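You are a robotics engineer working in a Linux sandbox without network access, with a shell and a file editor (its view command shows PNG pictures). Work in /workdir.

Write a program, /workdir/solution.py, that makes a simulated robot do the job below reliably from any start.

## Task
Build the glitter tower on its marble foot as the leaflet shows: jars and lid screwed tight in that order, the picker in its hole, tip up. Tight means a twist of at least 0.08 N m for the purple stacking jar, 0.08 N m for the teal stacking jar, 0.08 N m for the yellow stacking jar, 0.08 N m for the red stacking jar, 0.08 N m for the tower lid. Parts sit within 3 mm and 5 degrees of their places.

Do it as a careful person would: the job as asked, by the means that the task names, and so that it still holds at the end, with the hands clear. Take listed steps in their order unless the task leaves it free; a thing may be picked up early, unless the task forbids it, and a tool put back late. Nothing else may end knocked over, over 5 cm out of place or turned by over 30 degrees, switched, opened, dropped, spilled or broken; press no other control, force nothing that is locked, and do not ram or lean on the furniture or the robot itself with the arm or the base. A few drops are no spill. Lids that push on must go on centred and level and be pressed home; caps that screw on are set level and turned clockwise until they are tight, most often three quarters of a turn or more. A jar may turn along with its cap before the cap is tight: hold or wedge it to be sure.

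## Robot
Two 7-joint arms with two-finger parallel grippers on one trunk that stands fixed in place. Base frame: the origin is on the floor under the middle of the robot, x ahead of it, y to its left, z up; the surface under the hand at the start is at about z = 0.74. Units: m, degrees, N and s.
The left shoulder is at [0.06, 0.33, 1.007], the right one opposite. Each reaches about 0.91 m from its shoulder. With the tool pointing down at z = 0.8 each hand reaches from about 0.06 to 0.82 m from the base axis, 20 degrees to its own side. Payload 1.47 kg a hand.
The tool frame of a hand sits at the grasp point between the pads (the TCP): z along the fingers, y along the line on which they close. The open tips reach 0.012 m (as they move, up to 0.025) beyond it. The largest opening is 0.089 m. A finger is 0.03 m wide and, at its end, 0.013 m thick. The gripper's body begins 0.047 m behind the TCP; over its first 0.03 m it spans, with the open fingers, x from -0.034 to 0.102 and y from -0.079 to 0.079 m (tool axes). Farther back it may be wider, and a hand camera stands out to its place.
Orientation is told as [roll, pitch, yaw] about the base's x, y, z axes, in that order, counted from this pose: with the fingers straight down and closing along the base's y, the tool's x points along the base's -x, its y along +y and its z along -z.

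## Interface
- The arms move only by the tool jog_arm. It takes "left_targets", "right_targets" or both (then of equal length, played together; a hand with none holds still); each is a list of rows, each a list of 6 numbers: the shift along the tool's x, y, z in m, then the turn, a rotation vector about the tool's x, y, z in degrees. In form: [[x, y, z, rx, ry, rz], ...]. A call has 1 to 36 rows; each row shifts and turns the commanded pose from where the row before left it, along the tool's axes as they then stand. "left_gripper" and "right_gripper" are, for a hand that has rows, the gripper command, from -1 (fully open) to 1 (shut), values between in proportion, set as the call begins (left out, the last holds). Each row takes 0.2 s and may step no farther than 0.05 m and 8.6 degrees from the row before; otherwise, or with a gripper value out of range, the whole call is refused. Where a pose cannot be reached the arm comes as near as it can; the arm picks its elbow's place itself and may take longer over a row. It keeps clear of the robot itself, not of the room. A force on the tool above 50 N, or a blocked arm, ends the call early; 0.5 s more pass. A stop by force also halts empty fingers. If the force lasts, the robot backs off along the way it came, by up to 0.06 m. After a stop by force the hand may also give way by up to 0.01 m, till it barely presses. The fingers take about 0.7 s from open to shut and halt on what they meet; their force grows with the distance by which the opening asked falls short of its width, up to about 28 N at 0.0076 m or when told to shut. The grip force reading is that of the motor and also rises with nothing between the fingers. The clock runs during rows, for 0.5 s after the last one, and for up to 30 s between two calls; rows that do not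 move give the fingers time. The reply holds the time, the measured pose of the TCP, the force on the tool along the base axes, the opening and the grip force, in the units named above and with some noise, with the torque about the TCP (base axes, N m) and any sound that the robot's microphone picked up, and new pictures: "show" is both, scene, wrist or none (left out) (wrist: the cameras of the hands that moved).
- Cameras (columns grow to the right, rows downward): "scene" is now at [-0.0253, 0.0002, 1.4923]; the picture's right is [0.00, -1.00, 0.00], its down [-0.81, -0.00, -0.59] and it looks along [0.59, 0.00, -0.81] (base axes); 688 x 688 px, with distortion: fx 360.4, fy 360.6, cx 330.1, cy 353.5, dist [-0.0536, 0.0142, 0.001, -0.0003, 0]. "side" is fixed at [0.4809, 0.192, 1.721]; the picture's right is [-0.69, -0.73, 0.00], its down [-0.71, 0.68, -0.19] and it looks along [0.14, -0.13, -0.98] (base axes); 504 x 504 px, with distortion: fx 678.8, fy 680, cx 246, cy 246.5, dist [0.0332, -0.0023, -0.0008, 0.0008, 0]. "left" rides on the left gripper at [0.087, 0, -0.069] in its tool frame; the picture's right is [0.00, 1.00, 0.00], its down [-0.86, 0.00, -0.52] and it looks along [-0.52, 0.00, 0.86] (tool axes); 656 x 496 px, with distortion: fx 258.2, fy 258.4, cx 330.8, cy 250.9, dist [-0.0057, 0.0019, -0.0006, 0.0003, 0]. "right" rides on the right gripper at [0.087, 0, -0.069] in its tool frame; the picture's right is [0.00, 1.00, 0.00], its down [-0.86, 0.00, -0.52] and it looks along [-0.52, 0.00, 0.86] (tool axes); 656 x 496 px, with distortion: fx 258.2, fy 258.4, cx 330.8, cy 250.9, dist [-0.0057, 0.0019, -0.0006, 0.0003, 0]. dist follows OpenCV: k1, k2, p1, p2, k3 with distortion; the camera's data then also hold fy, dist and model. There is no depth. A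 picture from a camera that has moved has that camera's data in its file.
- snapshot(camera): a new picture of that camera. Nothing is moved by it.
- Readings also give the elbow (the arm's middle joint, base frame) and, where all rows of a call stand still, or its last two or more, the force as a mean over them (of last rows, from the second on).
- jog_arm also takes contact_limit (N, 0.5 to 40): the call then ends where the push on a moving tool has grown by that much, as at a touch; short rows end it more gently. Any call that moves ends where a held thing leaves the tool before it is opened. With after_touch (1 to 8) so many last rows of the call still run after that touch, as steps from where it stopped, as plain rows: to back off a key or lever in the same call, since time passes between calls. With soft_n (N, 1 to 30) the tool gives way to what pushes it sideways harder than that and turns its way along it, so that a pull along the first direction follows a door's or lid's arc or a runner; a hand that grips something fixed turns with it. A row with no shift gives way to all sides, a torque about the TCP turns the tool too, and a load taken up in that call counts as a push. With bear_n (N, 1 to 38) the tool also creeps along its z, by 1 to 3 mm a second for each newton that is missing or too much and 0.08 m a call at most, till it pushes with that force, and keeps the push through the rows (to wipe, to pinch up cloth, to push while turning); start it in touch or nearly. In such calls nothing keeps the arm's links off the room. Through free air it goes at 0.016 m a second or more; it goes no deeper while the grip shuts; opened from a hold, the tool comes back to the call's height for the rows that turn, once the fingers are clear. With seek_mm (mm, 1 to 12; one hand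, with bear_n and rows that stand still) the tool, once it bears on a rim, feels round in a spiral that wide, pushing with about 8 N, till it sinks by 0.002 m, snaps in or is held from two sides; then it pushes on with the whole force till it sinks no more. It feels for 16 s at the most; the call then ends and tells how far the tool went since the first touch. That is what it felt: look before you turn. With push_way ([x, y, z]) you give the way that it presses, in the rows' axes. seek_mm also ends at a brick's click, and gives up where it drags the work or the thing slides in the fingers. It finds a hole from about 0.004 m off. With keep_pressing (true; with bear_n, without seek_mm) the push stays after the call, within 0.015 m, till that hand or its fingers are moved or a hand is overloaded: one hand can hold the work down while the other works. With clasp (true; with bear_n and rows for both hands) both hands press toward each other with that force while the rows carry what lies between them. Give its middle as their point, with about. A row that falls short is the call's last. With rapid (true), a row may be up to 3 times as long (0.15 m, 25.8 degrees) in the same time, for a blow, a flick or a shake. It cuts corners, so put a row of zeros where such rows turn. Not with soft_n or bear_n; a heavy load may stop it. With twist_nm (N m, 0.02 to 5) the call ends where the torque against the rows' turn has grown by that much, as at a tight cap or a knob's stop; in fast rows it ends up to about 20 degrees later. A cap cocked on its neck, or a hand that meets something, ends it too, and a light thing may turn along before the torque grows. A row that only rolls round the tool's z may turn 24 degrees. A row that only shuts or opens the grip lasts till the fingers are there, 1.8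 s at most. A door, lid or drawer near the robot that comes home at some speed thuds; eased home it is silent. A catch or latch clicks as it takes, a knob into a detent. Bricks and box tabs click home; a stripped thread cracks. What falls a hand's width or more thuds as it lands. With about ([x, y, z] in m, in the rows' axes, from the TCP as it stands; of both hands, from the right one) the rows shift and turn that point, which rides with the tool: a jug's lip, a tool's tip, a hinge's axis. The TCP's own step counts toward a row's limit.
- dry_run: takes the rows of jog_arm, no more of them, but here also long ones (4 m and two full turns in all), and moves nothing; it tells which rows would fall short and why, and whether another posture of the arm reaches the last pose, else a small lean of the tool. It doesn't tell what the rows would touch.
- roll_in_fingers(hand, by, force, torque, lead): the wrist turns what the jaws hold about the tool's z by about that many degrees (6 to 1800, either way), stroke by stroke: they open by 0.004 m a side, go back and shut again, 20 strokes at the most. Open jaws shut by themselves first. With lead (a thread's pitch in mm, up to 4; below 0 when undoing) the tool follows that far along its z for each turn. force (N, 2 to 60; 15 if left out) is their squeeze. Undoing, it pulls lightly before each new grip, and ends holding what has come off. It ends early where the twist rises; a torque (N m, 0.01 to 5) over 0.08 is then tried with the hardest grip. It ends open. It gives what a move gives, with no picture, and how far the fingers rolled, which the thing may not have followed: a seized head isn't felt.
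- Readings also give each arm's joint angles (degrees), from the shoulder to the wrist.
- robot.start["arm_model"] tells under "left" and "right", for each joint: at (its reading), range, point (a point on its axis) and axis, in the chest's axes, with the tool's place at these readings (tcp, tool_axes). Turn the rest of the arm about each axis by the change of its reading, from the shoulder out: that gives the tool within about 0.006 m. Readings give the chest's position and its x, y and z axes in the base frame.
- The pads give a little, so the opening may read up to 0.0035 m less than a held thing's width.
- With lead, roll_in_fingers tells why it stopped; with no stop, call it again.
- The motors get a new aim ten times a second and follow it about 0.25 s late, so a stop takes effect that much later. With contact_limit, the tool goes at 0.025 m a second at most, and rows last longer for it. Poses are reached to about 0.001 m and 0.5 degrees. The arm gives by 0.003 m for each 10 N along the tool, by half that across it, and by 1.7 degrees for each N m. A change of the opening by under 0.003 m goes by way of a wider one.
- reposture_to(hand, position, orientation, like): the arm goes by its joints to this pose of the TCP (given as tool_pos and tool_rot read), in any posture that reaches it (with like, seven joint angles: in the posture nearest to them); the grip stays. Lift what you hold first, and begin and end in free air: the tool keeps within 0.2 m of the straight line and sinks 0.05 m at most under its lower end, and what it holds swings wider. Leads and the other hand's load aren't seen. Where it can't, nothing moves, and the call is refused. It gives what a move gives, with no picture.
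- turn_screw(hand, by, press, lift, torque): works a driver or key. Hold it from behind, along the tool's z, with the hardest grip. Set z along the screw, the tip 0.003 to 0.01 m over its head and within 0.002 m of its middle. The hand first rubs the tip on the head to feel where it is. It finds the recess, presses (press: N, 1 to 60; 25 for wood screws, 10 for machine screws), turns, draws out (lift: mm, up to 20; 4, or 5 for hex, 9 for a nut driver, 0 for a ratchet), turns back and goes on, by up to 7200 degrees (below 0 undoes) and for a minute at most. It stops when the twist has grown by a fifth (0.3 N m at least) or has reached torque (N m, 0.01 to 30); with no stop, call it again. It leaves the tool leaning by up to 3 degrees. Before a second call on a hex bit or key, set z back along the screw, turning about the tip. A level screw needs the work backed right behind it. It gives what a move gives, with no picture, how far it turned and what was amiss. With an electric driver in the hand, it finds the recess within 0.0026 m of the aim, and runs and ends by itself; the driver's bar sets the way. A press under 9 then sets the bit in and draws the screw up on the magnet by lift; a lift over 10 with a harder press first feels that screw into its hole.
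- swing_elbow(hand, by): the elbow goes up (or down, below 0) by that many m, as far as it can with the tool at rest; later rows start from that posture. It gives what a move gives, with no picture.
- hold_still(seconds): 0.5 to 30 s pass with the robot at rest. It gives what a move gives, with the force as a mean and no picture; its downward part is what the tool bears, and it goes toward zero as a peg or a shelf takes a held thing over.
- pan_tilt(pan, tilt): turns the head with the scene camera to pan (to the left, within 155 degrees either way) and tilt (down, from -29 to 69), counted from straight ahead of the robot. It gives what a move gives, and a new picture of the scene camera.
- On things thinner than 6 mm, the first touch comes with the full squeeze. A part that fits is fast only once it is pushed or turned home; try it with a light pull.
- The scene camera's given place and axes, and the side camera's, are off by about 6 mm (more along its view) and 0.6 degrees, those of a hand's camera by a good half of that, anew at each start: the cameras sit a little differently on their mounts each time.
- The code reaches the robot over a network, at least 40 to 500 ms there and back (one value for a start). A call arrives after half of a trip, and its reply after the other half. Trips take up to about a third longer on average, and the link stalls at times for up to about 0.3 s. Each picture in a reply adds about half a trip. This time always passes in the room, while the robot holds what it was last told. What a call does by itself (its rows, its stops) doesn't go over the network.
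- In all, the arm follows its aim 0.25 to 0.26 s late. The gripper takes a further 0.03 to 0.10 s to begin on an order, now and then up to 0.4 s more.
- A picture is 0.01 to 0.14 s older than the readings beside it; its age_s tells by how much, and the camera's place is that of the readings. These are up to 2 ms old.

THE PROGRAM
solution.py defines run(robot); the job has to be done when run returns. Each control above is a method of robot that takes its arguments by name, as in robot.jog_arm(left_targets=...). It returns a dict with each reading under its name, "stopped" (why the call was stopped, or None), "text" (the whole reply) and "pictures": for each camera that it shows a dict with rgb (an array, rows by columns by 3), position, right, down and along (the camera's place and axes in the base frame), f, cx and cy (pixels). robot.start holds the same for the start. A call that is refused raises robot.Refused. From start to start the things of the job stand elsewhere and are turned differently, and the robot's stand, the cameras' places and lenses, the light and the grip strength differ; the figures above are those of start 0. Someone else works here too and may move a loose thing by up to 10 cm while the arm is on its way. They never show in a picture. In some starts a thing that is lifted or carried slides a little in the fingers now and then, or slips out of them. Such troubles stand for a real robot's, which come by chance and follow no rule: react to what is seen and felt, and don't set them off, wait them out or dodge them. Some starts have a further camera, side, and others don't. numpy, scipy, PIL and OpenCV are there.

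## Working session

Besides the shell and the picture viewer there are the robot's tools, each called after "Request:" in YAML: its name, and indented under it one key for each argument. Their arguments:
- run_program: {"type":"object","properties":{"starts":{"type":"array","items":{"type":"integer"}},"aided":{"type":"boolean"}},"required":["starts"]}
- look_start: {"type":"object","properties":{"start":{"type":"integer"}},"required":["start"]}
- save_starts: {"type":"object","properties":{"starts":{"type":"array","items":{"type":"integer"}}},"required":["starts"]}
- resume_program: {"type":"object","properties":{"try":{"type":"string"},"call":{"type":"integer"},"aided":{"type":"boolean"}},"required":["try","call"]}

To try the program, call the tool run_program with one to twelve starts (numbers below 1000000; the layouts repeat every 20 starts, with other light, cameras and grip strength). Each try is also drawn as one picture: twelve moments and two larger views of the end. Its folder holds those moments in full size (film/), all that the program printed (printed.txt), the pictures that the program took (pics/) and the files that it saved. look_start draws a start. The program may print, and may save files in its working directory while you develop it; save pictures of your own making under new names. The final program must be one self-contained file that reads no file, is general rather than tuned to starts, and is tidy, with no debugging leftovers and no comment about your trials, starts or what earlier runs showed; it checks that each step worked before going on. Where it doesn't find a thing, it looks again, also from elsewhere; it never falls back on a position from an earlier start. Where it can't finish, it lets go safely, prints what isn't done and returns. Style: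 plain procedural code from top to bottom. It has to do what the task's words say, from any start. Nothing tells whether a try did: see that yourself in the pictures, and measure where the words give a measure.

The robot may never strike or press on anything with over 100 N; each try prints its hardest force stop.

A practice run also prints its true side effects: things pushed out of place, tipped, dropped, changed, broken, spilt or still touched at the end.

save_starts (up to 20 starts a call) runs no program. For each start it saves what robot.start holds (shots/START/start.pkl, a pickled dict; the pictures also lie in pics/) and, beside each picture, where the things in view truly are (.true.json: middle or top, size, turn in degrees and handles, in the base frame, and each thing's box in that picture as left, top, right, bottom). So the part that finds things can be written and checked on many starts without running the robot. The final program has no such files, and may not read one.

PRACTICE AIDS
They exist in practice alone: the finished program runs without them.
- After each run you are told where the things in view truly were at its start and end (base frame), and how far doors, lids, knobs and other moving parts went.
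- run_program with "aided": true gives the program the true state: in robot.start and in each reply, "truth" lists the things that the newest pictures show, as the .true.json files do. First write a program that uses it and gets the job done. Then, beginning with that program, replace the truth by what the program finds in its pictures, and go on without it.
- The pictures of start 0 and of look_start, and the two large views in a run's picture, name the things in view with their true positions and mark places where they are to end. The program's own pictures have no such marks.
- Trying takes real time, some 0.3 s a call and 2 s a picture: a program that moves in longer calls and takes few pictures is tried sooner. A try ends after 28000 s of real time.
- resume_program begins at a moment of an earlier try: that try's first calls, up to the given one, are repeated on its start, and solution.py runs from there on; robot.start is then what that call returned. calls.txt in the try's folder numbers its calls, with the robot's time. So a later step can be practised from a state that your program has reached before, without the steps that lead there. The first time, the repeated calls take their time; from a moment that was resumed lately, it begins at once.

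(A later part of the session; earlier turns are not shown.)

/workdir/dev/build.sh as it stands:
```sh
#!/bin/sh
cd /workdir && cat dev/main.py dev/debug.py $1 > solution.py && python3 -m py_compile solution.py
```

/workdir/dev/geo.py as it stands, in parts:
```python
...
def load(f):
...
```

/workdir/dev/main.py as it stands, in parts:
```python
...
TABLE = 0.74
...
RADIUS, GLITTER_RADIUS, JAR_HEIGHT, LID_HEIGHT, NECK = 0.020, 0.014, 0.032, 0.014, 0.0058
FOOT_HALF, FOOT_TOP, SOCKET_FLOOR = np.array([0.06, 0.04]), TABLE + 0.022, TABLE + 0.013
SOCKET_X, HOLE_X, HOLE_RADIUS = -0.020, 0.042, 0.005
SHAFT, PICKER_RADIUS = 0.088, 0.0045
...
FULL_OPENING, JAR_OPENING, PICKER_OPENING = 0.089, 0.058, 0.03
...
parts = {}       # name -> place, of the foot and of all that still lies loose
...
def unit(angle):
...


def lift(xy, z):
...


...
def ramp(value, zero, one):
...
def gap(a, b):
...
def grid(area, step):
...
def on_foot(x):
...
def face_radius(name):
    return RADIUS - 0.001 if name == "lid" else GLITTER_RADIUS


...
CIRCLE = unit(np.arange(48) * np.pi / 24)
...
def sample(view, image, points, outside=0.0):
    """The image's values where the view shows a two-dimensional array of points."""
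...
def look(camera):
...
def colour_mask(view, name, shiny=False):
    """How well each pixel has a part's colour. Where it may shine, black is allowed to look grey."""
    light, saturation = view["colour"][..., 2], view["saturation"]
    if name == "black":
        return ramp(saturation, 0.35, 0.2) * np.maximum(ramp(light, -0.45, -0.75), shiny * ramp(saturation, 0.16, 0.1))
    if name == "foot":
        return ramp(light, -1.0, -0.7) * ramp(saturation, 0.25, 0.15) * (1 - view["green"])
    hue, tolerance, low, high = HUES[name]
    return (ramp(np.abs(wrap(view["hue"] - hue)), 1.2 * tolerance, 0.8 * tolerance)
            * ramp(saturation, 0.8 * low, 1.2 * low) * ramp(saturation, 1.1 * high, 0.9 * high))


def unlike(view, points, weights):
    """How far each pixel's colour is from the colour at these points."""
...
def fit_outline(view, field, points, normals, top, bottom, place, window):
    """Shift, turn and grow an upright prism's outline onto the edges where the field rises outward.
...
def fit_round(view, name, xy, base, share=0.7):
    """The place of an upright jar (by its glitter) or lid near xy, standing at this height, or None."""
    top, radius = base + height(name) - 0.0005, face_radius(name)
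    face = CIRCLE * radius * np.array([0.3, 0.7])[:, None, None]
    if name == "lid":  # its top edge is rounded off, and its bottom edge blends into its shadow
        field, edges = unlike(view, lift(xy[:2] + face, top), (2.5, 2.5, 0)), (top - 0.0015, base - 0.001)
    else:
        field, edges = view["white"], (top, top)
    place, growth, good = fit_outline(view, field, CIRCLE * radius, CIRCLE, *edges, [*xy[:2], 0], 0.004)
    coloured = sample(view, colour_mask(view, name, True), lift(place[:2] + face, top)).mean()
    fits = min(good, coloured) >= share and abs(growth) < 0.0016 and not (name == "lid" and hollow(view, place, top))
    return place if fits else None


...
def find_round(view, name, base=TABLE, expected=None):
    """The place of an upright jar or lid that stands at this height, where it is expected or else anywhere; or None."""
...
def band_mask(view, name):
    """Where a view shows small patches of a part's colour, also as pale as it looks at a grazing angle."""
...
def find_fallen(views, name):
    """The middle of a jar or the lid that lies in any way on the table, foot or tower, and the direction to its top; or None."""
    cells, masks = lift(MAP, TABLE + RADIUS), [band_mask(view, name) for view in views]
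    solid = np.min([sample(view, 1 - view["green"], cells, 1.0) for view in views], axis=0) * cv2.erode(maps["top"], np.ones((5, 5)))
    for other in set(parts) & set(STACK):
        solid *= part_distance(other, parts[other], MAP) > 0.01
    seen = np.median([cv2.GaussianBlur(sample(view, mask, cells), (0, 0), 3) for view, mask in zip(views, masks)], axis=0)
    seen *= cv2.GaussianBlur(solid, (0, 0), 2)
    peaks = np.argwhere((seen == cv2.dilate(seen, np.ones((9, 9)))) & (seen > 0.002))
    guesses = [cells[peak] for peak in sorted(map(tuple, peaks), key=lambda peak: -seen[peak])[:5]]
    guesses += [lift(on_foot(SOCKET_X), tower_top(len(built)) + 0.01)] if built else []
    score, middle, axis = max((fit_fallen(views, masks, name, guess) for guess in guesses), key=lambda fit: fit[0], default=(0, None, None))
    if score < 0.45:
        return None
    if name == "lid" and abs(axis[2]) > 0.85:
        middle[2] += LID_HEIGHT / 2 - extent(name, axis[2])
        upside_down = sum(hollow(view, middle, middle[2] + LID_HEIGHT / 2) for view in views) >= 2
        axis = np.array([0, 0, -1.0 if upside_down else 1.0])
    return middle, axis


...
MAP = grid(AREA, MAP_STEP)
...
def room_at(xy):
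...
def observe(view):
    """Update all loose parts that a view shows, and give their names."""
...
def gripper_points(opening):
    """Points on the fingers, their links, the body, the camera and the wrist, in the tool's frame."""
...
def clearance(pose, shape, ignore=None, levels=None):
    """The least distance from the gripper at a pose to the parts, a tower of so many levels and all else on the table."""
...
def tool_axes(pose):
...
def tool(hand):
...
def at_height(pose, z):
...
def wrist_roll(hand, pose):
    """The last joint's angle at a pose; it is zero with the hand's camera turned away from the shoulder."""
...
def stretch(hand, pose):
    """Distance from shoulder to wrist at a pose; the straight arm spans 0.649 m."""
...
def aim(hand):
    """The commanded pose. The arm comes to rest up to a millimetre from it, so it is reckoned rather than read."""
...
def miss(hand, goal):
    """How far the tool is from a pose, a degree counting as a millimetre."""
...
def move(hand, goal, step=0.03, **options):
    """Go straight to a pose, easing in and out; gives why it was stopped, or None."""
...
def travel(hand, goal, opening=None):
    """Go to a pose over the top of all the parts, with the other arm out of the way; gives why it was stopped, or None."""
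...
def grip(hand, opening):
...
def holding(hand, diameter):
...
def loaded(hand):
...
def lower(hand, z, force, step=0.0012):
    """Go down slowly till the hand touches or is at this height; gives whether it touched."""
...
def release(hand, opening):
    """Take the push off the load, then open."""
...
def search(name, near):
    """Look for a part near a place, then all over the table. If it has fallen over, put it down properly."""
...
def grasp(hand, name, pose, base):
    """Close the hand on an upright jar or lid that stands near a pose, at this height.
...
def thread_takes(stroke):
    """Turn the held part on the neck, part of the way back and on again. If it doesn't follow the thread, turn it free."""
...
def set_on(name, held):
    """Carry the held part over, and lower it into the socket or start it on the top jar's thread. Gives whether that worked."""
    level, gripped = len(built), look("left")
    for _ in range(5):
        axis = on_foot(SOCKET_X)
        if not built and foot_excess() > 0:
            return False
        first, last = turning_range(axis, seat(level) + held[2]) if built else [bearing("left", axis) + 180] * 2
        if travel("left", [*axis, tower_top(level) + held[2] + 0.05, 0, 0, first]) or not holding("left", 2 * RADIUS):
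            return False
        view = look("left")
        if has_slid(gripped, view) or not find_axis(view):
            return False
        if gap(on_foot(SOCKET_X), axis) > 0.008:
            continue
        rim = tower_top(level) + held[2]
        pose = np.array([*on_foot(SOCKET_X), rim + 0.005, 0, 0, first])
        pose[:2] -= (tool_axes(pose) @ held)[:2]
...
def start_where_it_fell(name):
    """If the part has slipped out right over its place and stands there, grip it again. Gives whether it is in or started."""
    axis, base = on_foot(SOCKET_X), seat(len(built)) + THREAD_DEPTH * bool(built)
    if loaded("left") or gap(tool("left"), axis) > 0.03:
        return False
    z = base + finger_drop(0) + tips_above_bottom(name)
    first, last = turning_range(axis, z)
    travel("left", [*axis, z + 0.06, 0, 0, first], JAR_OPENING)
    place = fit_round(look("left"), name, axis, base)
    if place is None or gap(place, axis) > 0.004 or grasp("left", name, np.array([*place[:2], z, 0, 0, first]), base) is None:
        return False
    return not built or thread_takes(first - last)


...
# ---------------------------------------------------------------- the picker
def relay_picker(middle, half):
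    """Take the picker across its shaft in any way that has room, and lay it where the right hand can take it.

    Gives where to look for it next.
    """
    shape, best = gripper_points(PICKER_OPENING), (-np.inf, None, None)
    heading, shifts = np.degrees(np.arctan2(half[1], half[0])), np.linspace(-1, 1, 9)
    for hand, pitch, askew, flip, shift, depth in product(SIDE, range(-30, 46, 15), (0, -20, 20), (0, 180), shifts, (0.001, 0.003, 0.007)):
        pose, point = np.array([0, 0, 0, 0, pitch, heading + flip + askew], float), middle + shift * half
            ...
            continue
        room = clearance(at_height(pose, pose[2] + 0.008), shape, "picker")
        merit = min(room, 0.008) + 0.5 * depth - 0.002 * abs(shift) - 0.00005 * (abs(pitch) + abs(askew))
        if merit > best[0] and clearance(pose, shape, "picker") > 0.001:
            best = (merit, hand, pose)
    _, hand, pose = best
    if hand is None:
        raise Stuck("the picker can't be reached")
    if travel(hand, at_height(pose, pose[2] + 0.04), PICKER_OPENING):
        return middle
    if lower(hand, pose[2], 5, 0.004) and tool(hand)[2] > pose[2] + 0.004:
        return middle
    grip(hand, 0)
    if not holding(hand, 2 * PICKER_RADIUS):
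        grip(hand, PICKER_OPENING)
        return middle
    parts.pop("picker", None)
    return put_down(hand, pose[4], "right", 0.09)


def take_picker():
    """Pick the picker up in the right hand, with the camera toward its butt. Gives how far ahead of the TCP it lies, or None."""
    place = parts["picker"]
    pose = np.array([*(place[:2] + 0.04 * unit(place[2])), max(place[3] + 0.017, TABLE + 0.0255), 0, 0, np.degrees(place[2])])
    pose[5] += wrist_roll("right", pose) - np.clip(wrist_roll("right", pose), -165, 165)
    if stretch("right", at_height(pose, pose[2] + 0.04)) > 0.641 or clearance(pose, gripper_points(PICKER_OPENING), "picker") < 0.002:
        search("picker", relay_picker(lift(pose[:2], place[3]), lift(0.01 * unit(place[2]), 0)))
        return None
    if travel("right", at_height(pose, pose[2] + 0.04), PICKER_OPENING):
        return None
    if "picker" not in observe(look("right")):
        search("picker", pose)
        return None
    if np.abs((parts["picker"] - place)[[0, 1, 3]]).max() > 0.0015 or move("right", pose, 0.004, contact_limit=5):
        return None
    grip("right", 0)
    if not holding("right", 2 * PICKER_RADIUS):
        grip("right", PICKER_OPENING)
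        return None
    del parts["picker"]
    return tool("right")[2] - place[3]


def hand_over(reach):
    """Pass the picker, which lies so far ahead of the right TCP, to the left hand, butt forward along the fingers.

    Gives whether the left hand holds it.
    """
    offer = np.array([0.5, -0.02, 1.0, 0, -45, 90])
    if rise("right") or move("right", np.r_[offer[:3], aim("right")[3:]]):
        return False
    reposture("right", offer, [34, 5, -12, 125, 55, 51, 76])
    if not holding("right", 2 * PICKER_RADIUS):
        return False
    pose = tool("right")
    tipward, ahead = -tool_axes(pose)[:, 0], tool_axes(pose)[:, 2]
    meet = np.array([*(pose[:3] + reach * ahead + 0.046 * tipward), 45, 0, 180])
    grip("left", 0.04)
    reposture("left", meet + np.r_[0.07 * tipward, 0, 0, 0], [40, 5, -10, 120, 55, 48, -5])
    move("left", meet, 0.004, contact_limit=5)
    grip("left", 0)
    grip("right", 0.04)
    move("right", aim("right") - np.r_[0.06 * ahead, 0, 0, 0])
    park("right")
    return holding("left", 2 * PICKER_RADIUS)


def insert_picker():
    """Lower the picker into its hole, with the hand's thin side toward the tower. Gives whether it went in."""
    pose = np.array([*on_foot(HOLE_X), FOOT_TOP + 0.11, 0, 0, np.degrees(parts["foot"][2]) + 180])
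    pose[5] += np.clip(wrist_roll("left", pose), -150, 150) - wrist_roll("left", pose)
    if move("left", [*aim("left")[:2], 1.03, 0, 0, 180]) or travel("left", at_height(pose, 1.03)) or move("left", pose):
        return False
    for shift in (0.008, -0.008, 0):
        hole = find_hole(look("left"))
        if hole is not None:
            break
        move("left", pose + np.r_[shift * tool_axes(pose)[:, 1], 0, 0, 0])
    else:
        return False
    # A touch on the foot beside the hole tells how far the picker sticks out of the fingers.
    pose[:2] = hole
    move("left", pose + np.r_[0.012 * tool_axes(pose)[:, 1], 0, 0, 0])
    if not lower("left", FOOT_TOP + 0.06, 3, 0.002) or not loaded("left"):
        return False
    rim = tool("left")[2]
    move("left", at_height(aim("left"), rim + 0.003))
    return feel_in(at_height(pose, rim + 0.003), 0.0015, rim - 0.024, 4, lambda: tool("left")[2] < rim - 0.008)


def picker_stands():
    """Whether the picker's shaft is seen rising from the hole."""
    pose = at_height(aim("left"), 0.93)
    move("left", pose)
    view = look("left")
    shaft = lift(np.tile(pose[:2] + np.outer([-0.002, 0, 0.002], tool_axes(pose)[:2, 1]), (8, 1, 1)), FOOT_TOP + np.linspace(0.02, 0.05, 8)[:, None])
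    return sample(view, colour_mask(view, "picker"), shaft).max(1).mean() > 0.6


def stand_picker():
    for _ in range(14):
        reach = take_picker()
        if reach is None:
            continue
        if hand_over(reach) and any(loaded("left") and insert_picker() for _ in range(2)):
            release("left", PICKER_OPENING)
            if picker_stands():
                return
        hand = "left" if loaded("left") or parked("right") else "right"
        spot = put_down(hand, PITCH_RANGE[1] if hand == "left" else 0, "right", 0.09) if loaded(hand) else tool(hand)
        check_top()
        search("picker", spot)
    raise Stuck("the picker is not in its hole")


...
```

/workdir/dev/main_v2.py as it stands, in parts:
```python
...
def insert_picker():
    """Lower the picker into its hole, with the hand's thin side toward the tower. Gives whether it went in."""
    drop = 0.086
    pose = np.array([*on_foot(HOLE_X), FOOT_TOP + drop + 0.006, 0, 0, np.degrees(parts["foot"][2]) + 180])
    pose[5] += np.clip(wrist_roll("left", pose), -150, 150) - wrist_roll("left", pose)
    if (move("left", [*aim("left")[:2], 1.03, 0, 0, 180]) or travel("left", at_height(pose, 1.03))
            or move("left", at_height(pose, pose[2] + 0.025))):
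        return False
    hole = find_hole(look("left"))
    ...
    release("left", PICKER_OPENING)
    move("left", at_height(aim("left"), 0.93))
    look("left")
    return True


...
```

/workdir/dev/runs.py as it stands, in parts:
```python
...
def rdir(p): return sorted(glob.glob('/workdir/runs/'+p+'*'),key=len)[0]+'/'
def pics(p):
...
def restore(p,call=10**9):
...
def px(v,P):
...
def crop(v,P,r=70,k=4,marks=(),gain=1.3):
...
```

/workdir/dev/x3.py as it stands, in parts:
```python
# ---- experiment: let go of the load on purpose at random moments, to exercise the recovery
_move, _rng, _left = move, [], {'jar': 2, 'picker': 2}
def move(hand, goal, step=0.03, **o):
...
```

View /workdir/v/a.png

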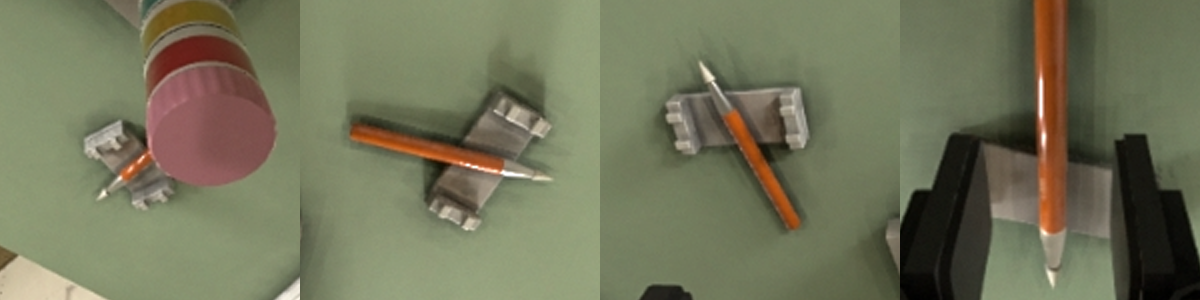

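```bash
cd /workdir; cat > /tmp/ed5.py <<'E'
s=open('/workdir/dev/main.py').read()
def rep(a,b,n=1):
    global s
    assert s.count(a)==n,(s.count(a),a)
    s=s.replace(a,b)
rep('''    return RADIUS - 0.001 if name == "lid" else GLITTER_RADIUS''','''    return RADIUS - 0.001 if name in ("lid", "bottom") else GLITTER_RADIUS''')
rep('''    if name == "foot":
        return ramp(light''','''    if name in ("foot", "bottom"):
        return ramp(light''')
rep('''    """The place of an upright jar (by its glitter) or lid near xy, standing at this height, or None."""''',
'''    """The place of an upright jar (by its glitter), the lid or an upturned jar's "bottom" near xy, standing at this height; or None."""''')
rep('''    else:
        field, edges = view["white"], (top, top)
''','''    elif name == "bottom":
        field, edges = unlike(view, lift(xy[:2] + face, top), (5, 1.5, 1)), (top, top)
    else:
        field, edges = view["white"], (top, top)
''')
rep('''    cells, masks = lift(MAP, TABLE + RADIUS), [band_mask(view, name) for view in views]
    solid =''','''    bottoms = [place for place in (find_round(view, "bottom") for view in views) if place is not None and name != "lid"]
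    for one, other in combinations(bottoms, 2):
        if gap(one, other) < 0.004 and all(gap(one, place) > 0.03 for place in parts.values()):
            return lift(one[:2], TABLE + JAR_HEIGHT / 2), np.array([0, 0, -1.0])
    cells, masks = lift(MAP, TABLE + RADIUS), [band_mask(view, name) for view in views]
    solid =''')
rep('''    if place is None or gap(place, axis) > 0.004 or grasp("left", name, np.array([*place[:2], z, 0, 0, first]), base) is None:
        return False
    return not built or thread_takes(first - last)
''','''    if place is None or gap(place, axis) > (0.004 if built else 0.008):
        return False
    held = grasp("left", name, np.array([*place[:2], z, 0, 0, first]), base)
    return held is not None and (thread_takes(first - last) if built else set_on(name, held))
''')
a=s.index('def take_picker():'); b=s.index('def hand_over(')
s=s[:a]+'''def picker_pose():
    """The right hand's pose across the picker's shaft, with the camera toward its butt."""
    place = parts["picker"]
    pose = np.array([*(place[:2] + 0.04 * unit(place[2])), max(place[3] + 0.017, TABLE + 0.0255), 0, 0, np.degrees(place[2])])
    pose[5] += wrist_roll("right", pose) - np.clip(wrist_roll("right", pose), -165, 165)
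    return pose


def take_picker():
    """Pick the picker up in the right hand. Gives how far ahead of the TCP it lies, or None."""
    pose, (_, _, heading, z) = picker_pose(), parts["picker"]
    if stretch("right", at_height(pose, pose[2] + 0.04)) > 0.641 or clearance(pose, gripper_points(PICKER_OPENING), "picker") < 0.002:
        search("picker", relay_picker(lift(pose[:2], z), lift(0.01 * unit(heading), 0)))
        return None
    if travel("right", at_height(pose, pose[2] + 0.04), PICKER_OPENING):
        return None
    if "picker" in observe(look("right")):
        if miss("right", at_height(picker_pose(), pose[2] + 0.04)) > 0.004:
            return None
        if pinch_picker("right", picker_pose()):
            return tool("right")[2] - z
    search("picker", pose)
    return None


'''+s[b:]
rep('''def relay_picker(middle, half):''','''def pinch_picker(hand, pose):
    """Go down to a pose, or nearly, and close the hand; gives whether it holds the picker."""
    if move(hand, pose, 0.004, contact_limit=5) and tool(hand)[2] > pose[2] + 0.006:
        return False
    grip(hand, 0)
    if not holding(hand, 2 * PICKER_RADIUS):
        grip(hand, PICKER_OPENING)
        return False
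    parts.pop("picker", None)
    return True


def relay_picker(middle, half):''')
rep('''    if travel(hand, at_height(pose, pose[2] + 0.04), PICKER_OPENING):
        return middle
    if lower(hand, pose[2], 5, 0.004) and tool(hand)[2] > pose[2] + 0.004:
        return middle
    grip(hand, 0)
    if not holding(hand, 2 * PICKER_RADIUS):
        grip(hand, PICKER_OPENING)
        return middle
    parts.pop("picker", None)
''','''    if travel(hand, at_height(pose, pose[2] + 0.04), PICKER_OPENING) or not pinch_picker(hand, pose):
        return middle
''')
rep('''    # A touch on the foot beside the hole tells how far the picker sticks out of the fingers.
    pose[:2] = hole
''','''    axis = on_foot(SOCKET_X)
    heading = np.arctan2(*(hole - axis)[::-1])
    parts["foot"] = np.r_[axis - SOCKET_X * unit(heading), heading]
    # A touch on the foot beside the hole tells how far the picker sticks out of the fingers.
    pose[:2] = hole
''')
rep('''    pose = at_height(aim("left"), 0.93)
    move("left", pose)
    view = look("left")
    shaft = lift(np.tile(pose[:2] + np.outer([-0.002, 0, 0.002], tool_axes(pose)[:2, 1]), (8, 1, 1)), FOOT_TOP + np.linspace(0.02, 0.05, 8)[:, None])
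''','''    move("left", at_height(aim("left"), 0.93))
    view, across = look("left"), on_foot(HOLE_X) + np.outer(np.linspace(-0.004, 0.004, 5), tool_axes(aim("left"))[:2, 1])
    shaft = lift(np.tile(across, (8, 1, 1)), FOOT_TOP + np.linspace(0.02, 0.05, 8)[:, None])
''')
rep('''            release("left", PICKER_OPENING)
            if picker_stands():
                return
''','''            release("left", PICKER_OPENING)
        if not loaded("left") and gap(tool("left"), on_foot(HOLE_X)) < 0.02 and picker_stands():
            return
''')
open('/workdir/dev/main.py','w').write(s)
E
python3 /tmp/ed5.py; cat > dev/t33.py <<'E'
from runs import *
for p,lo,hi in (('026_start13',93,190),('025_start9',60,200),('025_start8',60,160),('026_start8',60,200)):
    restore(p,lo+30); P=pics(p); T={}; tr={}
    for l in open(rdir(p)+'trace.txt'):
        b=re.search(r'#(\d+) +TRUE (\w+) stacking jar (\[.*\]) (\S+)',l)
        if b: T[b.group(2)]=(eval(b.group(3)),b.group(4)); tr[int(b.group(1))]=dict(T)
    o=[]
    for c in sorted(P):
        if lo<c<hi:
            t=tr[max(k for k in tr if k<=c)]; up=[(n,x) for n,(x,tilt) in t.items() if float(tilt)>170]
            v=view(p,c); x=m.find_round(v,'bottom')
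            vis=up and px(v,np.array(up[0][1]))[0].min()>20
            if x is not None and up and m.gap(x,up[0][1])<.03: o.append('%d:%.0f'%(c,1000*m.gap(x,up[0][1])))
            elif x is not None: o.append('%d:FALSE%s'%(c,x[:2].round(2)))
            elif vis: o.append('%d:miss'%c)
    print(p,*o)
E
cd dev; python3 t33.py
```

```text
026_start13 138:miss 142:4 146:5 148:2 151:miss 154:miss 156:3 159:9 162:miss 167:miss 170:16 172:miss 175:8 178:6 181:miss 184:5 187:miss
025_start9 61:miss 120:2 124:1 127:miss 129:1 132:miss 135:miss 137:miss 140:1 143:miss 145:miss 148:miss 153:1 156:miss 160:miss 163:miss 166:1 170:miss 172:miss 175:miss 178:miss 180:miss 183:1 186:miss
025_start8
026_start8 81:miss 84:miss 87:miss 89:miss 92:miss 96:miss
```

```bash
cd /workdir; cat > dev/t34.py <<'E'
from runs import *
from main import *
ims=[]
for a in sys.argv[1:]:
    p,c=a.split('#'); c=int(c); restore(p,c); v=view(p,c); T={}
    for l in open(rdir(p)+'trace.txt'):
        b=re.search(r'#(\d+) +TRUE (\w+) stacking jar (\[.*\]) (\S+)',l)
        if b and int(b.group(1))<=c: T[b.group(2)]=(eval(b.group(3)),float(b.group(4)))
    x=np.array([x for x,t in T.values() if t>170][0])
    cells=lift(grid(np.repeat(x[:2],2)+[-.04,.04,-.04,.04],.0005)[:158,:158],.7715)
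    face = CIRCLE * .019 * np.array([0.3, 0.7])[:, None, None]
    field=unlike(v, lift(x[:2] + face, .7715), (5, 1.5, 1))
    pl,g,good=fit_outline(v, field, CIRCLE * .019, CIRCLE, .7715,.7715, [*x[:2], 0], 0.004)
    print(a,x,((pl[:2]-x[:2])*1000).round(1),round(g*1000,1),round(good,2),sample(v,colour_mask(v,'bottom'),lift(pl[:2]+face,.7715)).mean().round(2),sample(v, v["green"], lift(pl[:2] + CIRCLE[None] * 0.03, TABLE)).mean().round(2))
    rgb=sample(v,cv2.imread(v['file']).astype(np.float32),cells)*1.2
    mk=np.dstack([sample(v,field,cells),sample(v,v['green'],cells)*.5,sample(v,colour_mask(v,'bottom'),cells)])*255
    ims.append(np.clip(np.vstack([rgb,mk]),0,255).astype(np.uint8))
cv2.imwrite('/workdir/v/a.png',np.hstack(ims))
E
cd dev; python3 t34.py 025_start9#127 025_start9#132 025_start9#135 025_start9#143 026_start8#81 026_start8#84 026_start8#87 026_start13#138
```

```text
025_start9#127 [0.444 0.084 0.756] [0.8 3.3] 1.3 0.54 0.98 0.75
025_start9#132 [0.444 0.084 0.756] [-1.3 -0.4] -1.6 1.0 0.98 0.77
025_start9#135 [0.444 0.084 0.756] [1.4 1. ] 0.2 0.6 0.97 0.8
025_start9#143 [0.444 0.084 0.756] [ 2.  -1.1] 0.2 0.56 0.98 0.74
026_start8#81 [0.595 0.091 0.756] [-0.4 -2.8] 0.0 0.67 0.9 0.58
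026_start8#84 [0.595 0.091 0.756] [-3.7  0.4] 0.5 0.67 0.98 0.64
026_start8#87 [0.595 0.091 0.756] [-1.7  0.2] -0.0 0.54 0.99 0.44
026_start13#138 [0.565 0.21  0.756] [-0.4 -4. ] 1.6 0.75 1.0 0.74
```

View /workdir/v/a.png

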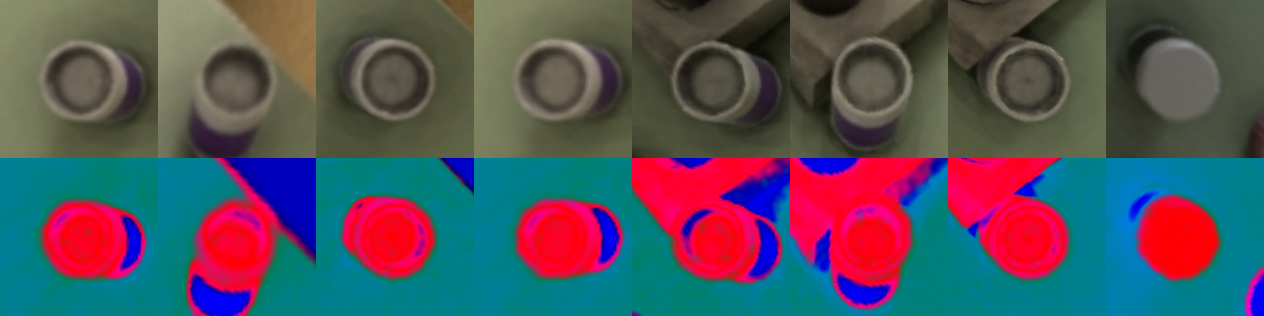

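```bash
cd /workdir; python3 - <<'E'
s=open('/workdir/dev/main.py').read()
a='''    elif name == "bottom":
        field, edges = unlike(view, lift(xy[:2] + face, top), (5, 1.5, 1)), (top, top)
'''
assert a in s
s=s.replace(a,'''    elif name == "bottom":  # the white goes on down its side
        field, edges = unlike(view, lift(xy[:2] + face, top), (5, 1.5, 0.7)), (top - 0.0005, top - 0.008)
''')
s=s.replace('''    return RADIUS - 0.001 if name in ("lid", "bottom") else GLITTER_RADIUS''','''    return {"lid": RADIUS - 0.001, "bottom": RADIUS}.get(name, GLITTER_RADIUS)''')
open('/workdir/dev/main.py','w').write(s)
E
cd dev; python3 t33.py
```

```text
026_start13 138:3 142:3 146:4 148:2 151:7 154:8 156:3 159:9 162:8 167:16 170:16 172:9 175:8 178:5 181:10 184:5 187:7
025_start9 61:1 82:FALSE[ 0.71 -0.04] 102:FALSE[ 0.71 -0.04] 120:0 124:1 127:FALSE[ 0.71 -0.04] 129:miss 132:miss 135:0 137:1 140:1 143:FALSE[ 0.71 -0.04] 145:FALSE[ 0.71 -0.04] 148:miss 153:0 156:miss 160:miss 163:FALSE[ 0.71 -0.04] 166:1 170:1 172:1 175:1 178:FALSE[ 0.71 -0.04] 180:1 183:1 186:1
025_start8
026_start8 81:miss 84:miss 87:2 89:miss 92:miss 96:miss
```

```bash
cd /workdir; cat > dev/t32.py <<'E'
from runs import *
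p='025_start9'; restore(p,127); print({k:v.round(3) for k,v in m.parts.items()}, m.room_at(np.array([.71,-.04])))
a=[crop(view(p,c),np.array([.71,-.04,.77]),40,3) for c in (82,127,143,145)]
cv2.imwrite('/workdir/v/a.png',np.hstack(a[:4]))
E
cd dev; python3 t32.py
```

```text
{'foot': array([0.591, 0.069, 5.942]), 'picker': array([ 0.48 , -0.078, -0.113,  0.758]), 'black': array([ 0.709, -0.04 , -0.   ]), 'yellow': array([ 0.694, -0.145,  0.   ]), 'red': array([ 0.736,  0.116, -0.   ]), 'lid': array([0.783, 0.005, 0.   ]), 'teal': array([0.693, 0.248, 0.   ])} 0.12298448
```

View /workdir/v/a.png

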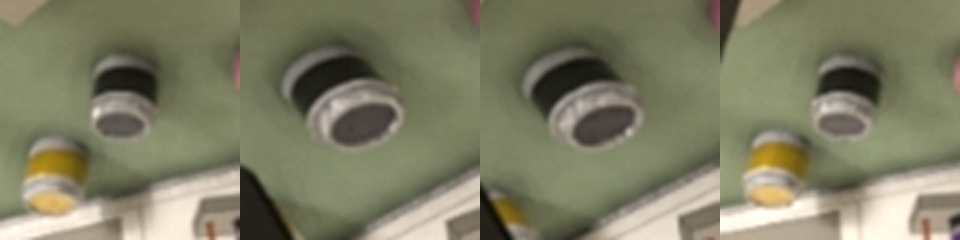

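```bash
cd /workdir; python3 - <<'E'
s=open('/workdir/dev/main.py').read()
a='''        if gap(one, other) < 0.004 and all(gap(one, place) > 0.03 for place in parts.values()):'''
assert a in s
s=s.replace(a,'''        if gap(one, other) < 0.004 and room_at(one[:2]) > 0.015 and all(gap(one, place) > 0.03 for place in parts.values()):''')
open('/workdir/dev/main.py','w').write(s)
E
for r in 3 4 5 8 10 11 15 19; do echo "== $r: $(grep -E 'DROP|> tumble|> relay|< start_where_it_fell True|> search' runs/026_start$r/trace.txt | sed -E 's/.*(DROP [a-z]+ [0-9]|tumble|relay|fell True|search).*/\1/' | tr '\n' ',')"; done; grep -h -A7 "> carry" runs/026_start19/trace.txt | sed 's/  */ /g; s/ T\[[^]]*\]//; s/ F\[[^]]*\]//' | cut -c1-140 | sed -n 18,36p
sed -i "s/^_SEED, _P = .*/_SEED, _P = 2, {'jar': 0.1, 'picker': 0.22}/; s/{'jar': 2, 'picker': 2}/{'jar': 3, 'picker': 2}/" dev/x3.py; sh dev/build.sh dev/x3.py
```

```text
== 3: DROP jar 0,search,DROP jar 3,search,DROP picker 6,search,DROP picker 6,search,
== 4: search,DROP jar 0,search,DROP picker 6,search,relay,DROP picker 6,search,relay,search,
== 5: 
== 8: DROP jar 1,search,tumble,tumble,DROP jar 3,search,DROP picker 6,search,
== 10: DROP jar 1,search,DROP jar 4,search,
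== 11: DROP jar 1,search,tumble,
== 15: search,DROP jar 0,search,DROP jar 0,search,
== 19: DROP jar 0,search,tumble,DROP jar 0,tumble,
--
 148.5 #72 > carry left [0.7150 0.3250 0.7950 0.0000 60 135]
 148.5 #73 jog_ l n1 [0.6577,0.1363,0.8187] r[-0.1,-30.1,107.3] w0.0389 g27.9 q[24,64,5,44,-25,94,-42] 
 151.2 #74 jog_ l n19 [0.7147,0.3257,0.8187] r[0.5,59.9,135.0] w0.0385 g27.9 q[-61,64,64,110,29,7,-104] 
 155.7 #74 < carry None
 155.7 #75 jog_ l n1 [0.7155,0.3264,0.7946] r[0.5,60.0,134.9] w0.0385 g27.7 q[-61,67,63,109,28,6,-106] 
 156.6 #76 jog_ l n22 [0.7151,0.3252,0.7655] r[0.6,59.9,135.0] w0.0385 g27.5 q[-60,72,62,108,26,5,-108] {'contact_limit': 3} !! stopped in r
 160.5 #77 jog_ l n3 [0.7151,0.3254,0.7664] r[0.6,60.0,135.0] w0.0579 g0.1 q[-60,72,62,108,26,5,-108] {'left_gripper': -0.3}
 162.7 #78 jog_ l n1 [0.6956,0.3427,0.7808] r[0.6,60.0,134.9] w0.0579 g0.0 q[-65,69,63,112,26,6,-108] 
--
 192.3 #92 > carry left [0.7150 0.3250 0.7950 0.0000 60 135]
 192.3 #93 jog_ l n2 [0.7379,0.2972,0.82] r[0.1,-10.1,132.5] w0.0392 g27.6 q[-2,64,19,43,-24,83,-35] 
 194.6 #94 jog_ l n14 [0.7154,0.3254,0.8212] r[-0.2,59.8,134.5] w0.0392 g27.7 q[-66,71,66,112,-8,5,-74] 
 198.1 #94 < carry None
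 198.1 #95 jog_ l n1 [0.7139,0.3246,0.7958] r[-0.1,59.7,134.6] w0.0392 g28.0 q[-65,74,64,111,-9,4,-76] 
 199.1 #96 jog_ l n22 [0.7149,0.3258,0.7652] r[-0.1,59.7,134.6] w0.0392 g27.7 q[-64,78,62,109,-11,3,-78] {'contact_limit': 3} !! stopped in 
 203.3 #97 jog_ l n3 [0.7149,0.3257,0.7653] r[-0.2,59.7,134.6] w0.0581 g0.2 q[-64,78,62,109,-11,3,-78] {'left_gripper': -0.3}
 204.8 #98 jog_ l n1 [0.6971,0.3444,0.7805] r[-0.2,59.7,134.6] w0.0581 g0.1 q[-69,76,64,113,-11,5,-78] 
--
```

Request:
run_program:
  starts: [18,13,38,20,22,26,27,29,32,34,36,37]
  aided: true

```text
start 18: the program ran to its end; ended at 1038 s after 607 calls; force stops 0; side effects: none; picture: runs/027_start18/film.png
truly, at the start (base frame, m): marble foot middle [0.488, 0.048, 0.751], turned -104.0 degrees; black stacking jar middle [0.561, -0.216, 0.756], turned 43.0 degrees; gem picker middle [0.38, -0.123, 0.758], turned -120.0 degrees; purple stacking jar middle [0.556, -0.088, 0.756], turned 67.0 degrees; teal stacking jar middle [0.617, 0.132, 0.756], turned 117.0 degrees; yellow stacking jar middle [0.611, -0.038, 0.756], turned 168.0 degrees; red stacking jar middle [0.814, 0.152, 0.756], turned -57.0 degrees; tower lid middle [0.597, 0.219, 0.747], turned -158.0 degrees; picker rest middle [0.372, -0.118, 0.749], turned -120.0 degrees; glitter tower leaflet middle [0.856, -0.189, 0.873], turned -127.0 degrees
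truly, at the end (base frame, m): marble foot middle [0.489, 0.048, 0.751], turned -105.0 degrees; black stacking jar middle [0.495, 0.066, 0.769], turned 36.0 degrees; gem picker middle [0.488, 0.017, 0.819], turned -126.0 degrees; purple stacking jar middle [0.495, 0.066, 0.795], turned -127.0 degrees; teal stacking jar middle [0.495, 0.066, 0.821], turned -105.0 degrees; yellow stacking jar middle [0.495, 0.066, 0.848], turned -21.0 degrees; red stacking jar middle [0.495, 0.066, 0.874], turned 102.0 degrees; tower lid middle [0.495, 0.066, 0.891], turned -2.0 degrees
Not done: picker not in place, because the picker part was not found in a state to be taken.
cpu 1559 113 built 6

start 13: the program ran to its end; ended at 911 s after 429 calls; force stops 0; side effects: none; picture: runs/027_start13/film.png
truly, at the start (base frame, m): marble foot middle [0.533, 0.099, 0.751], turned -25.0 degrees; black stacking jar middle [0.67, 0.352, 0.756], turned -94.0 degrees; gem picker middle [0.452, -0.04, 0.758], turned -148.0 degrees; purple stacking jar middle [0.753, 0.264, 0.756], turned 4.0 degrees; teal stacking jar middle [0.659, 0.05, 0.756], turned -153.0 degrees; yellow stacking jar middle [0.696, -0.01, 0.756], turned 101.0 degrees; red stacking jar middle [0.656, 0.207, 0.756], turned -123.0 degrees; tower lid middle [0.894, 0.247, 0.747], turned 84.0 degrees; picker rest middle [0.447, -0.032, 0.749], turned -148.0 degrees
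truly, at the end (base frame, m): marble foot middle [0.534, 0.098, 0.751], turned -25.0 degrees; black stacking jar middle [0.517, 0.107, 0.769], turned -161.0 degrees; gem picker middle [0.572, 0.08, 0.802], turned -44.0 degrees; purple stacking jar middle [0.517, 0.107, 0.795], turned 157.0 degrees; teal stacking jar middle [0.517, 0.107, 0.821], turned -2.0 degrees; yellow stacking jar middle [0.517, 0.107, 0.848], turned -83.0 degrees; red stacking jar middle [0.517, 0.107, 0.874], turned 31.0 degrees; tower lid middle [0.517, 0.107, 0.891], turned -122.0 degrees
Done: the tower is screwed together and the picker stands in its hole.
cpu 1385 74 built 6

start 38: the program ran to its end; ended at 679 s after 416 calls; force stops 0; side effects: none; picture: runs/027_start38/film.png
truly, at the start (base frame, m): marble foot middle [0.488, 0.048, 0.751], turned -104.0 degrees; black stacking jar middle [0.561, -0.216, 0.756], turned 43.0 degrees; gem picker middle [0.38, -0.123, 0.758], turned -120.0 degrees; purple stacking jar middle [0.556, -0.088, 0.756], turned 67.0 degrees; teal stacking jar middle [0.617, 0.132, 0.756], turned 117.0 degrees; yellow stacking jar middle [0.611, -0.038, 0.756], turned 168.0 degrees; red stacking jar middle [0.814, 0.152, 0.756], turned -57.0 degrees; tower lid middle [0.597, 0.219, 0.747], turned -158.0 degrees; picker rest middle [0.372, -0.118, 0.749], turned -120.0 degrees
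truly, at the end (base frame, m): marble foot middle [0.489, 0.048, 0.751], turned -104.0 degrees; black stacking jar middle [0.494, 0.066, 0.769], turned 17.0 degrees; gem picker middle [0.478, 0.007, 0.802], turned -104.0 degrees; purple stacking jar middle [0.494, 0.066, 0.795], turned -136.0 degrees; teal stacking jar middle [0.494, 0.066, 0.821], turned -50.0 degrees; yellow stacking jar middle [0.494, 0.066, 0.848], turned -23.0 degrees; red stacking jar middle [0.494, 0.066, 0.874], turned 92.0 degrees; tower lid middle [0.494, 0.066, 0.891], turned -11.0 degrees
Done: the tower is screwed together and the picker stands in its hole.
cpu 1229 61 built 6

start 20: the program ran to its end; ended at 1291 s after 701 calls; force stops 0; side effects: none; picture: runs/027_start20/film.png
truly, at the start (base frame, m): marble foot middle [0.586, 0.036, 0.751], turned 107.0 degrees; black stacking jar middle [0.666, -0.048, 0.756], turned 24.0 degrees; gem picker middle [0.56, -0.111, 0.758], turned -147.0 degrees; purple stacking jar middle [0.574, 0.21, 0.756], turned -135.0 degrees; teal stacking jar middle [0.463, -0.042, 0.756], turned -117.0 degrees; yellow stacking jar middle [0.672, 0.194, 0.756], turned -79.0 degrees; red stacking jar middle [0.409, 0.018, 0.756], turned -154.0 degrees; tower lid middle [0.825, 0.184, 0.747], turned 106.0 degrees; picker rest middle [0.555, -0.103, 0.749], turned -147.0 degrees
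truly, at the end (base frame, m): marble foot middle [0.587, 0.036, 0.751], turned 108.0 degrees; black stacking jar middle [0.594, 0.016, 0.769], turned -47.0 degrees; gem picker middle [0.55, -0.089, 0.758], turned -141.0 degrees; purple stacking jar middle [0.594, 0.016, 0.795], turned -30.0 degrees; teal stacking jar middle [0.594, 0.016, 0.821], turned 114.0 degrees; yellow stacking jar middle [0.594, 0.016, 0.848], turned 69.0 degrees; red stacking jar middle [0.594, 0.016, 0.874], turned 5.0 degrees; tower lid middle [0.594, 0.016, 0.891], turned -93.0 degrees
Not done: picker not in place, because the picker is not in its hole.
cpu 1829 96 built 6

start 22: the program ran to its end; ended at 990 s after 560 calls; force stops 0; side effects: none; picture: runs/027_start22/film.png
truly, at the start (base frame, m): marble foot middle [0.583, -0.011, 0.751], turned -171.0 degrees; black stacking jar middle [0.405, 0.012, 0.756], turned -11.0 degrees; gem picker middle [0.436, -0.172, 0.758], turned -143.0 degrees; purple stacking jar middle [0.645, 0.106, 0.756], turned -44.0 degrees; teal stacking jar middle [0.565, -0.168, 0.756], turned 34.0 degrees; yellow stacking jar middle [0.518, 0.146, 0.756], turned 74.0 degrees; red stacking jar middle [0.651, -0.138, 0.756], turned -95.0 degrees; tower lid middle [0.708, 0.147, 0.747], turned -173.0 degrees; picker rest middle [0.43, -0.164, 0.749], turned -143.0 degrees
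truly, at the end (base frame, m): marble foot middle [0.584, -0.011, 0.751], turned -171.0 degrees; black stacking jar middle [0.604, -0.009, 0.769], turned 108.0 degrees; gem picker middle [0.542, -0.018, 0.802], turned 146.0 degrees; purple stacking jar middle [0.604, -0.009, 0.795], turned -47.0 degrees; teal stacking jar middle [0.604, -0.009, 0.821], turned -156.0 degrees; yellow stacking jar middle [0.604, -0.009, 0.848], turned -132.0 degrees; red stacking jar middle [0.604, -0.009, 0.874], turned 73.0 degrees; tower lid middle [0.604, -0.009, 0.891], turned -11.0 degrees
Done: the tower is screwed together and the picker stands in its hole.
cpu 1640 132 built 6

start 26: the program ran to its end; ended at 678 s after 413 calls; force stops 0; side effects: none; picture: runs/027_start26/film.png
truly, at the start (base frame, m): marble foot middle [0.632, 0.073, 0.751], turned 110.0 degrees; black stacking jar middle [0.671, -0.054, 0.756], turned -149.0 degrees; gem picker middle [0.548, -0.123, 0.758], turned -116.0 degrees; purple stacking jar middle [0.512, 0.012, 0.756], turned 101.0 degrees; teal stacking jar middle [0.442, 0.05, 0.756], turned 154.0 degrees; yellow stacking jar middle [0.818, 0.195, 0.756], turned -79.0 degrees; red stacking jar middle [0.727, 0.17, 0.756], turned -124.0 degrees; tower lid middle [0.795, 0.119, 0.747], turned -57.0 degrees; picker rest middle [0.539, -0.119, 0.749], turned -116.0 degrees
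truly, at the end (base frame, m): marble foot middle [0.633, 0.072, 0.751], turned 110.0 degrees; black stacking jar middle [0.64, 0.053, 0.769], turned -168.0 degrees; gem picker middle [0.619, 0.112, 0.802], turned 111.0 degrees; purple stacking jar middle [0.64, 0.053, 0.795], turned -25.0 degrees; teal stacking jar middle [0.64, 0.053, 0.821], turned -35.0 degrees; yellow stacking jar middle [0.64, 0.053, 0.848], turned 47.0 degrees; red stacking jar middle [0.64, 0.053, 0.874], turned 138.0 degrees; tower lid middle [0.64, 0.053, 0.891], turned 112.0 degrees
Done: the tower is screwed together and the picker stands in its hole.
cpu 1210 62 built 6

start 27: the program ran to its end; ended at 785 s after 416 calls; force stops 0; side effects: none; picture: runs/027_start27/film.png
truly, at the start (base frame, m): marble foot middle [0.657, 0.129, 0.751], turned 0.0 degrees; black stacking jar middle [0.644, -0.046, 0.756], turned -151.0 degrees; gem picker middle [0.463, -0.074, 0.758], turned -126.0 degrees; purple stacking jar middle [0.67, 0.28, 0.756], turned 119.0 degrees; teal stacking jar middle [0.478, 0.12, 0.756], turned 24.0 degrees; yellow stacking jar middle [0.535, 0.214, 0.756], turned -52.0 degrees; red stacking jar middle [0.695, 0.015, 0.756], turned -129.0 degrees; tower lid middle [0.766, 0.25, 0.747], turned -7.0 degrees; picker rest middle [0.456, -0.069, 0.749], turned -126.0 degrees
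truly, at the end (base frame, m): marble foot middle [0.657, 0.129, 0.751], turned 0.0 degrees; black stacking jar middle [0.637, 0.129, 0.769], turned 137.0 degrees; gem picker middle [0.699, 0.129, 0.802], turned 1.0 degrees; purple stacking jar middle [0.637, 0.129, 0.795], turned -110.0 degrees; teal stacking jar middle [0.637, 0.129, 0.821], turned -174.0 degrees; yellow stacking jar middle [0.637, 0.129, 0.848], turned 105.0 degrees; red stacking jar middle [0.637, 0.129, 0.874], turned 68.0 degrees; tower lid middle [0.637, 0.129, 0.891], turned -168.0 degrees
Done: the tower is screwed together and the picker stands in its hole.
cpu 1244 54 built 6

start 29: the program ran to its end; ended at 877 s after 513 calls; force stops 0; side effects: none; picture: runs/027_start29/film.png
truly, at the start (base frame, m): marble foot middle [0.59, 0.069, 0.751], turned -20.0 degrees; black stacking jar middle [0.709, -0.04, 0.756], turned -50.0 degrees; gem picker middle [0.538, -0.083, 0.758], turned -96.0 degrees; purple stacking jar middle [0.411, 0.009, 0.756], turned 176.0 degrees; teal stacking jar middle [0.664, 0.165, 0.756], turned -61.0 degrees; yellow stacking jar middle [0.695, -0.144, 0.756], turned -25.0 degrees; red stacking jar middle [0.736, 0.116, 0.756], turned -26.0 degrees; tower lid middle [0.782, 0.006, 0.747], turned 22.0 degrees; picker rest middle [0.528, -0.082, 0.749], turned -96.0 degrees
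truly, at the end (base frame, m): marble foot middle [0.591, 0.069, 0.751], turned -19.0 degrees; black stacking jar middle [0.573, 0.075, 0.769], turned 167.0 degrees; gem picker middle [0.616, 0.106, 0.766], turned -22.0 degrees; purple stacking jar middle [0.573, 0.075, 0.795], turned 25.0 degrees; teal stacking jar middle [0.573, 0.075, 0.821], turned 93.0 degrees; yellow stacking jar middle [0.573, 0.075, 0.848], turned 133.0 degrees; red stacking jar middle [0.573, 0.075, 0.874], turned 136.0 degrees; tower lid middle [0.573, 0.075, 0.891], turned -131.0 degrees
truly, parts that move: light switch rocker turns from -7 (shut) to 7 (open) degrees: 7 at the start, 7 to 7 on the way, 7 at the end
Not done: picker not in place, because the picker part was not found in a state to be taken.
cpu 1425 91 built 6

start 32: the program ran to its end; ended at 928 s after 504 calls; force stops 0; side effects: none; picture: runs/027_start32/film.png
truly, at the start (base frame, m): marble foot middle [0.659, 0.269, 0.751], turned 163.0 degrees; black stacking jar middle [0.708, 0.114, 0.756], turned 130.0 degrees; gem picker middle [0.595, -0.075, 0.758], turned -135.0 degrees; purple stacking jar middle [0.769, 0.018, 0.756], turned -25.0 degrees; teal stacking jar middle [0.579, -0.177, 0.756], turned 86.0 degrees; yellow stacking jar middle [0.562, 0.197, 0.756], turned 62.0 degrees; red stacking jar middle [0.502, 0.055, 0.756], turned 31.0 degrees; tower lid middle [0.87, 0.19, 0.747], turned -30.0 degrees; picker rest middle [0.588, -0.068, 0.749], turned -135.0 degrees
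truly, at the end (base frame, m): marble foot middle [0.659, 0.269, 0.751], turned 162.0 degrees; black stacking jar middle [0.678, 0.263, 0.769], turned 109.0 degrees; gem picker middle [0.619, 0.281, 0.802], turned -40.0 degrees; purple stacking jar middle [0.678, 0.263, 0.795], turned 151.0 degrees; teal stacking jar middle [0.678, 0.263, 0.821], turned -75.0 degrees; yellow stacking jar middle [0.678, 0.263, 0.848], turned -114.0 degrees; red stacking jar middle [0.678, 0.263, 0.874], turned -128.0 degrees; tower lid middle [0.678, 0.263, 0.891], turned 143.0 degrees
truly, parts that move: light switch rocker turns from -7 (shut) to 7 (open) degrees: 7 at the start, 7 to 7 on the way, 7 at the end
Done: the tower is screwed together and the picker stands in its hole.
cpu 1464 85 built 6

start 34: the program ran to its end; ended at 843 s after 427 calls; force stops 0; side effects: none; picture: runs/027_start34/film.png
truly, at the start (base frame, m): marble foot middle [0.578, 0.118, 0.751], turned -47.0 degrees; black stacking jar middle [0.649, -0.09, 0.756], turned -53.0 degrees; gem picker middle [0.491, -0.106, 0.758], turned -170.0 degrees; purple stacking jar middle [0.709, 0.13, 0.756], turned 20.0 degrees; teal stacking jar middle [0.477, 0.098, 0.756], turned -151.0 degrees; yellow stacking jar middle [0.667, 0.026, 0.756], turned -27.0 degrees; red stacking jar middle [0.773, 0.216, 0.756], turned 123.0 degrees; tower lid middle [0.686, 0.229, 0.747], turned -117.0 degrees; picker rest middle [0.489, -0.097, 0.749], turned -170.0 degrees
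truly, at the end (base frame, m): marble foot middle [0.579, 0.117, 0.751], turned -47.0 degrees; black stacking jar middle [0.566, 0.132, 0.769], turned -70.0 degrees; gem picker middle [0.607, 0.086, 0.802], turned -47.0 degrees; purple stacking jar middle [0.566, 0.132, 0.795], turned -174.0 degrees; teal stacking jar middle [0.566, 0.132, 0.821], turned 42.0 degrees; yellow stacking jar middle [0.566, 0.132, 0.848], turned 144.0 degrees; red stacking jar middle [0.566, 0.132, 0.874], turned -80.0 degrees; tower lid middle [0.566, 0.132, 0.891], turned -172.0 degrees
Done: the tower is screwed together and the picker stands in its hole.
cpu 1348 73 built 6

start 36: the program ran to its end; ended at 849 s after 517 calls; force stops 0; side effects: none; picture: runs/027_start36/film.png
truly, at the start (base frame, m): marble foot middle [0.671, 0.08, 0.751], turned 152.0 degrees; black stacking jar middle [0.519, -0.075, 0.756], turned -87.0 degrees; gem picker middle [0.496, -0.204, 0.758], turned -162.0 degrees; purple stacking jar middle [0.463, 0.043, 0.756], turned -119.0 degrees; teal stacking jar middle [0.382, -0.186, 0.756], turned -34.0 degrees; yellow stacking jar middle [0.78, 0.005, 0.756], turned 51.0 degrees; red stacking jar middle [0.634, -0.064, 0.756], turned -64.0 degrees; tower lid middle [0.829, 0.109, 0.747], turned -142.0 degrees; picker rest middle [0.493, -0.195, 0.749], turned -162.0 degrees
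truly, at the end (base frame, m): marble foot middle [0.671, 0.08, 0.751], turned 152.0 degrees; black stacking jar middle [0.689, 0.071, 0.769], turned -98.0 degrees; gem picker middle [0.633, 0.1, 0.802], turned -57.0 degrees; purple stacking jar middle [0.689, 0.071, 0.795], turned 43.0 degrees; teal stacking jar middle [0.689, 0.071, 0.821], turned 159.0 degrees; yellow stacking jar middle [0.689, 0.071, 0.848], turned -114.0 degrees; red stacking jar middle [0.689, 0.071, 0.874], turned 119.0 degrees; tower lid middle [0.689, 0.071, 0.891], turned 26.0 degrees
Done: the tower is screwed together and the picker stands in its hole.
cpu 1424 83 built 6

start 37: the program ran to its end; ended at 330 s after 187 calls; force stops 0; side effects: none; picture: runs/027_start37/film.png
truly, at the start (base frame, m): marble foot middle [0.578, 0.028, 0.751], turned 110.0 degrees; black stacking jar middle [0.648, -0.193, 0.756], turned -42.0 degrees; gem picker middle [0.552, -0.175, 0.758], turned -141.0 degrees; purple stacking jar middle [0.64, -0.096, 0.756], turned -42.0 degrees; teal stacking jar middle [0.701, 0.107, 0.756], turned -100.0 degrees; yellow stacking jar middle [0.479, -0.089, 0.756], turned 136.0 degrees; red stacking jar middle [0.534, -0.249, 0.756], turned 125.0 degrees; tower lid middle [0.818, 0.035, 0.747], turned -147.0 degrees; picker rest middle [0.546, -0.167, 0.749], turned -141.0 degrees
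truly, at the end (base frame, m): marble foot middle [0.578, 0.028, 0.751], turned 110.0 degrees; black stacking jar middle [0.822, -0.124, 0.76], turned 168.0 degrees; gem picker middle [0.561, -0.187, 0.758], turned -139.0 degrees; purple stacking jar middle [0.708, 0.2, 0.756], turned -23.0 degrees; teal stacking jar middle [0.701, 0.107, 0.756], turned -100.0 degrees; yellow stacking jar middle [0.478, -0.089, 0.756], turned 136.0 degrees; red stacking jar middle [0.396, -0.131, 0.756], turned 107.0 degrees; tower lid middle [0.636, 0.149, 0.747], turned -173.0 degrees
Not done: black, purple, teal, yellow, red, lid, picker not in place, because the black part was not found in a state to be taken.
cpu 694 89 built 0
```

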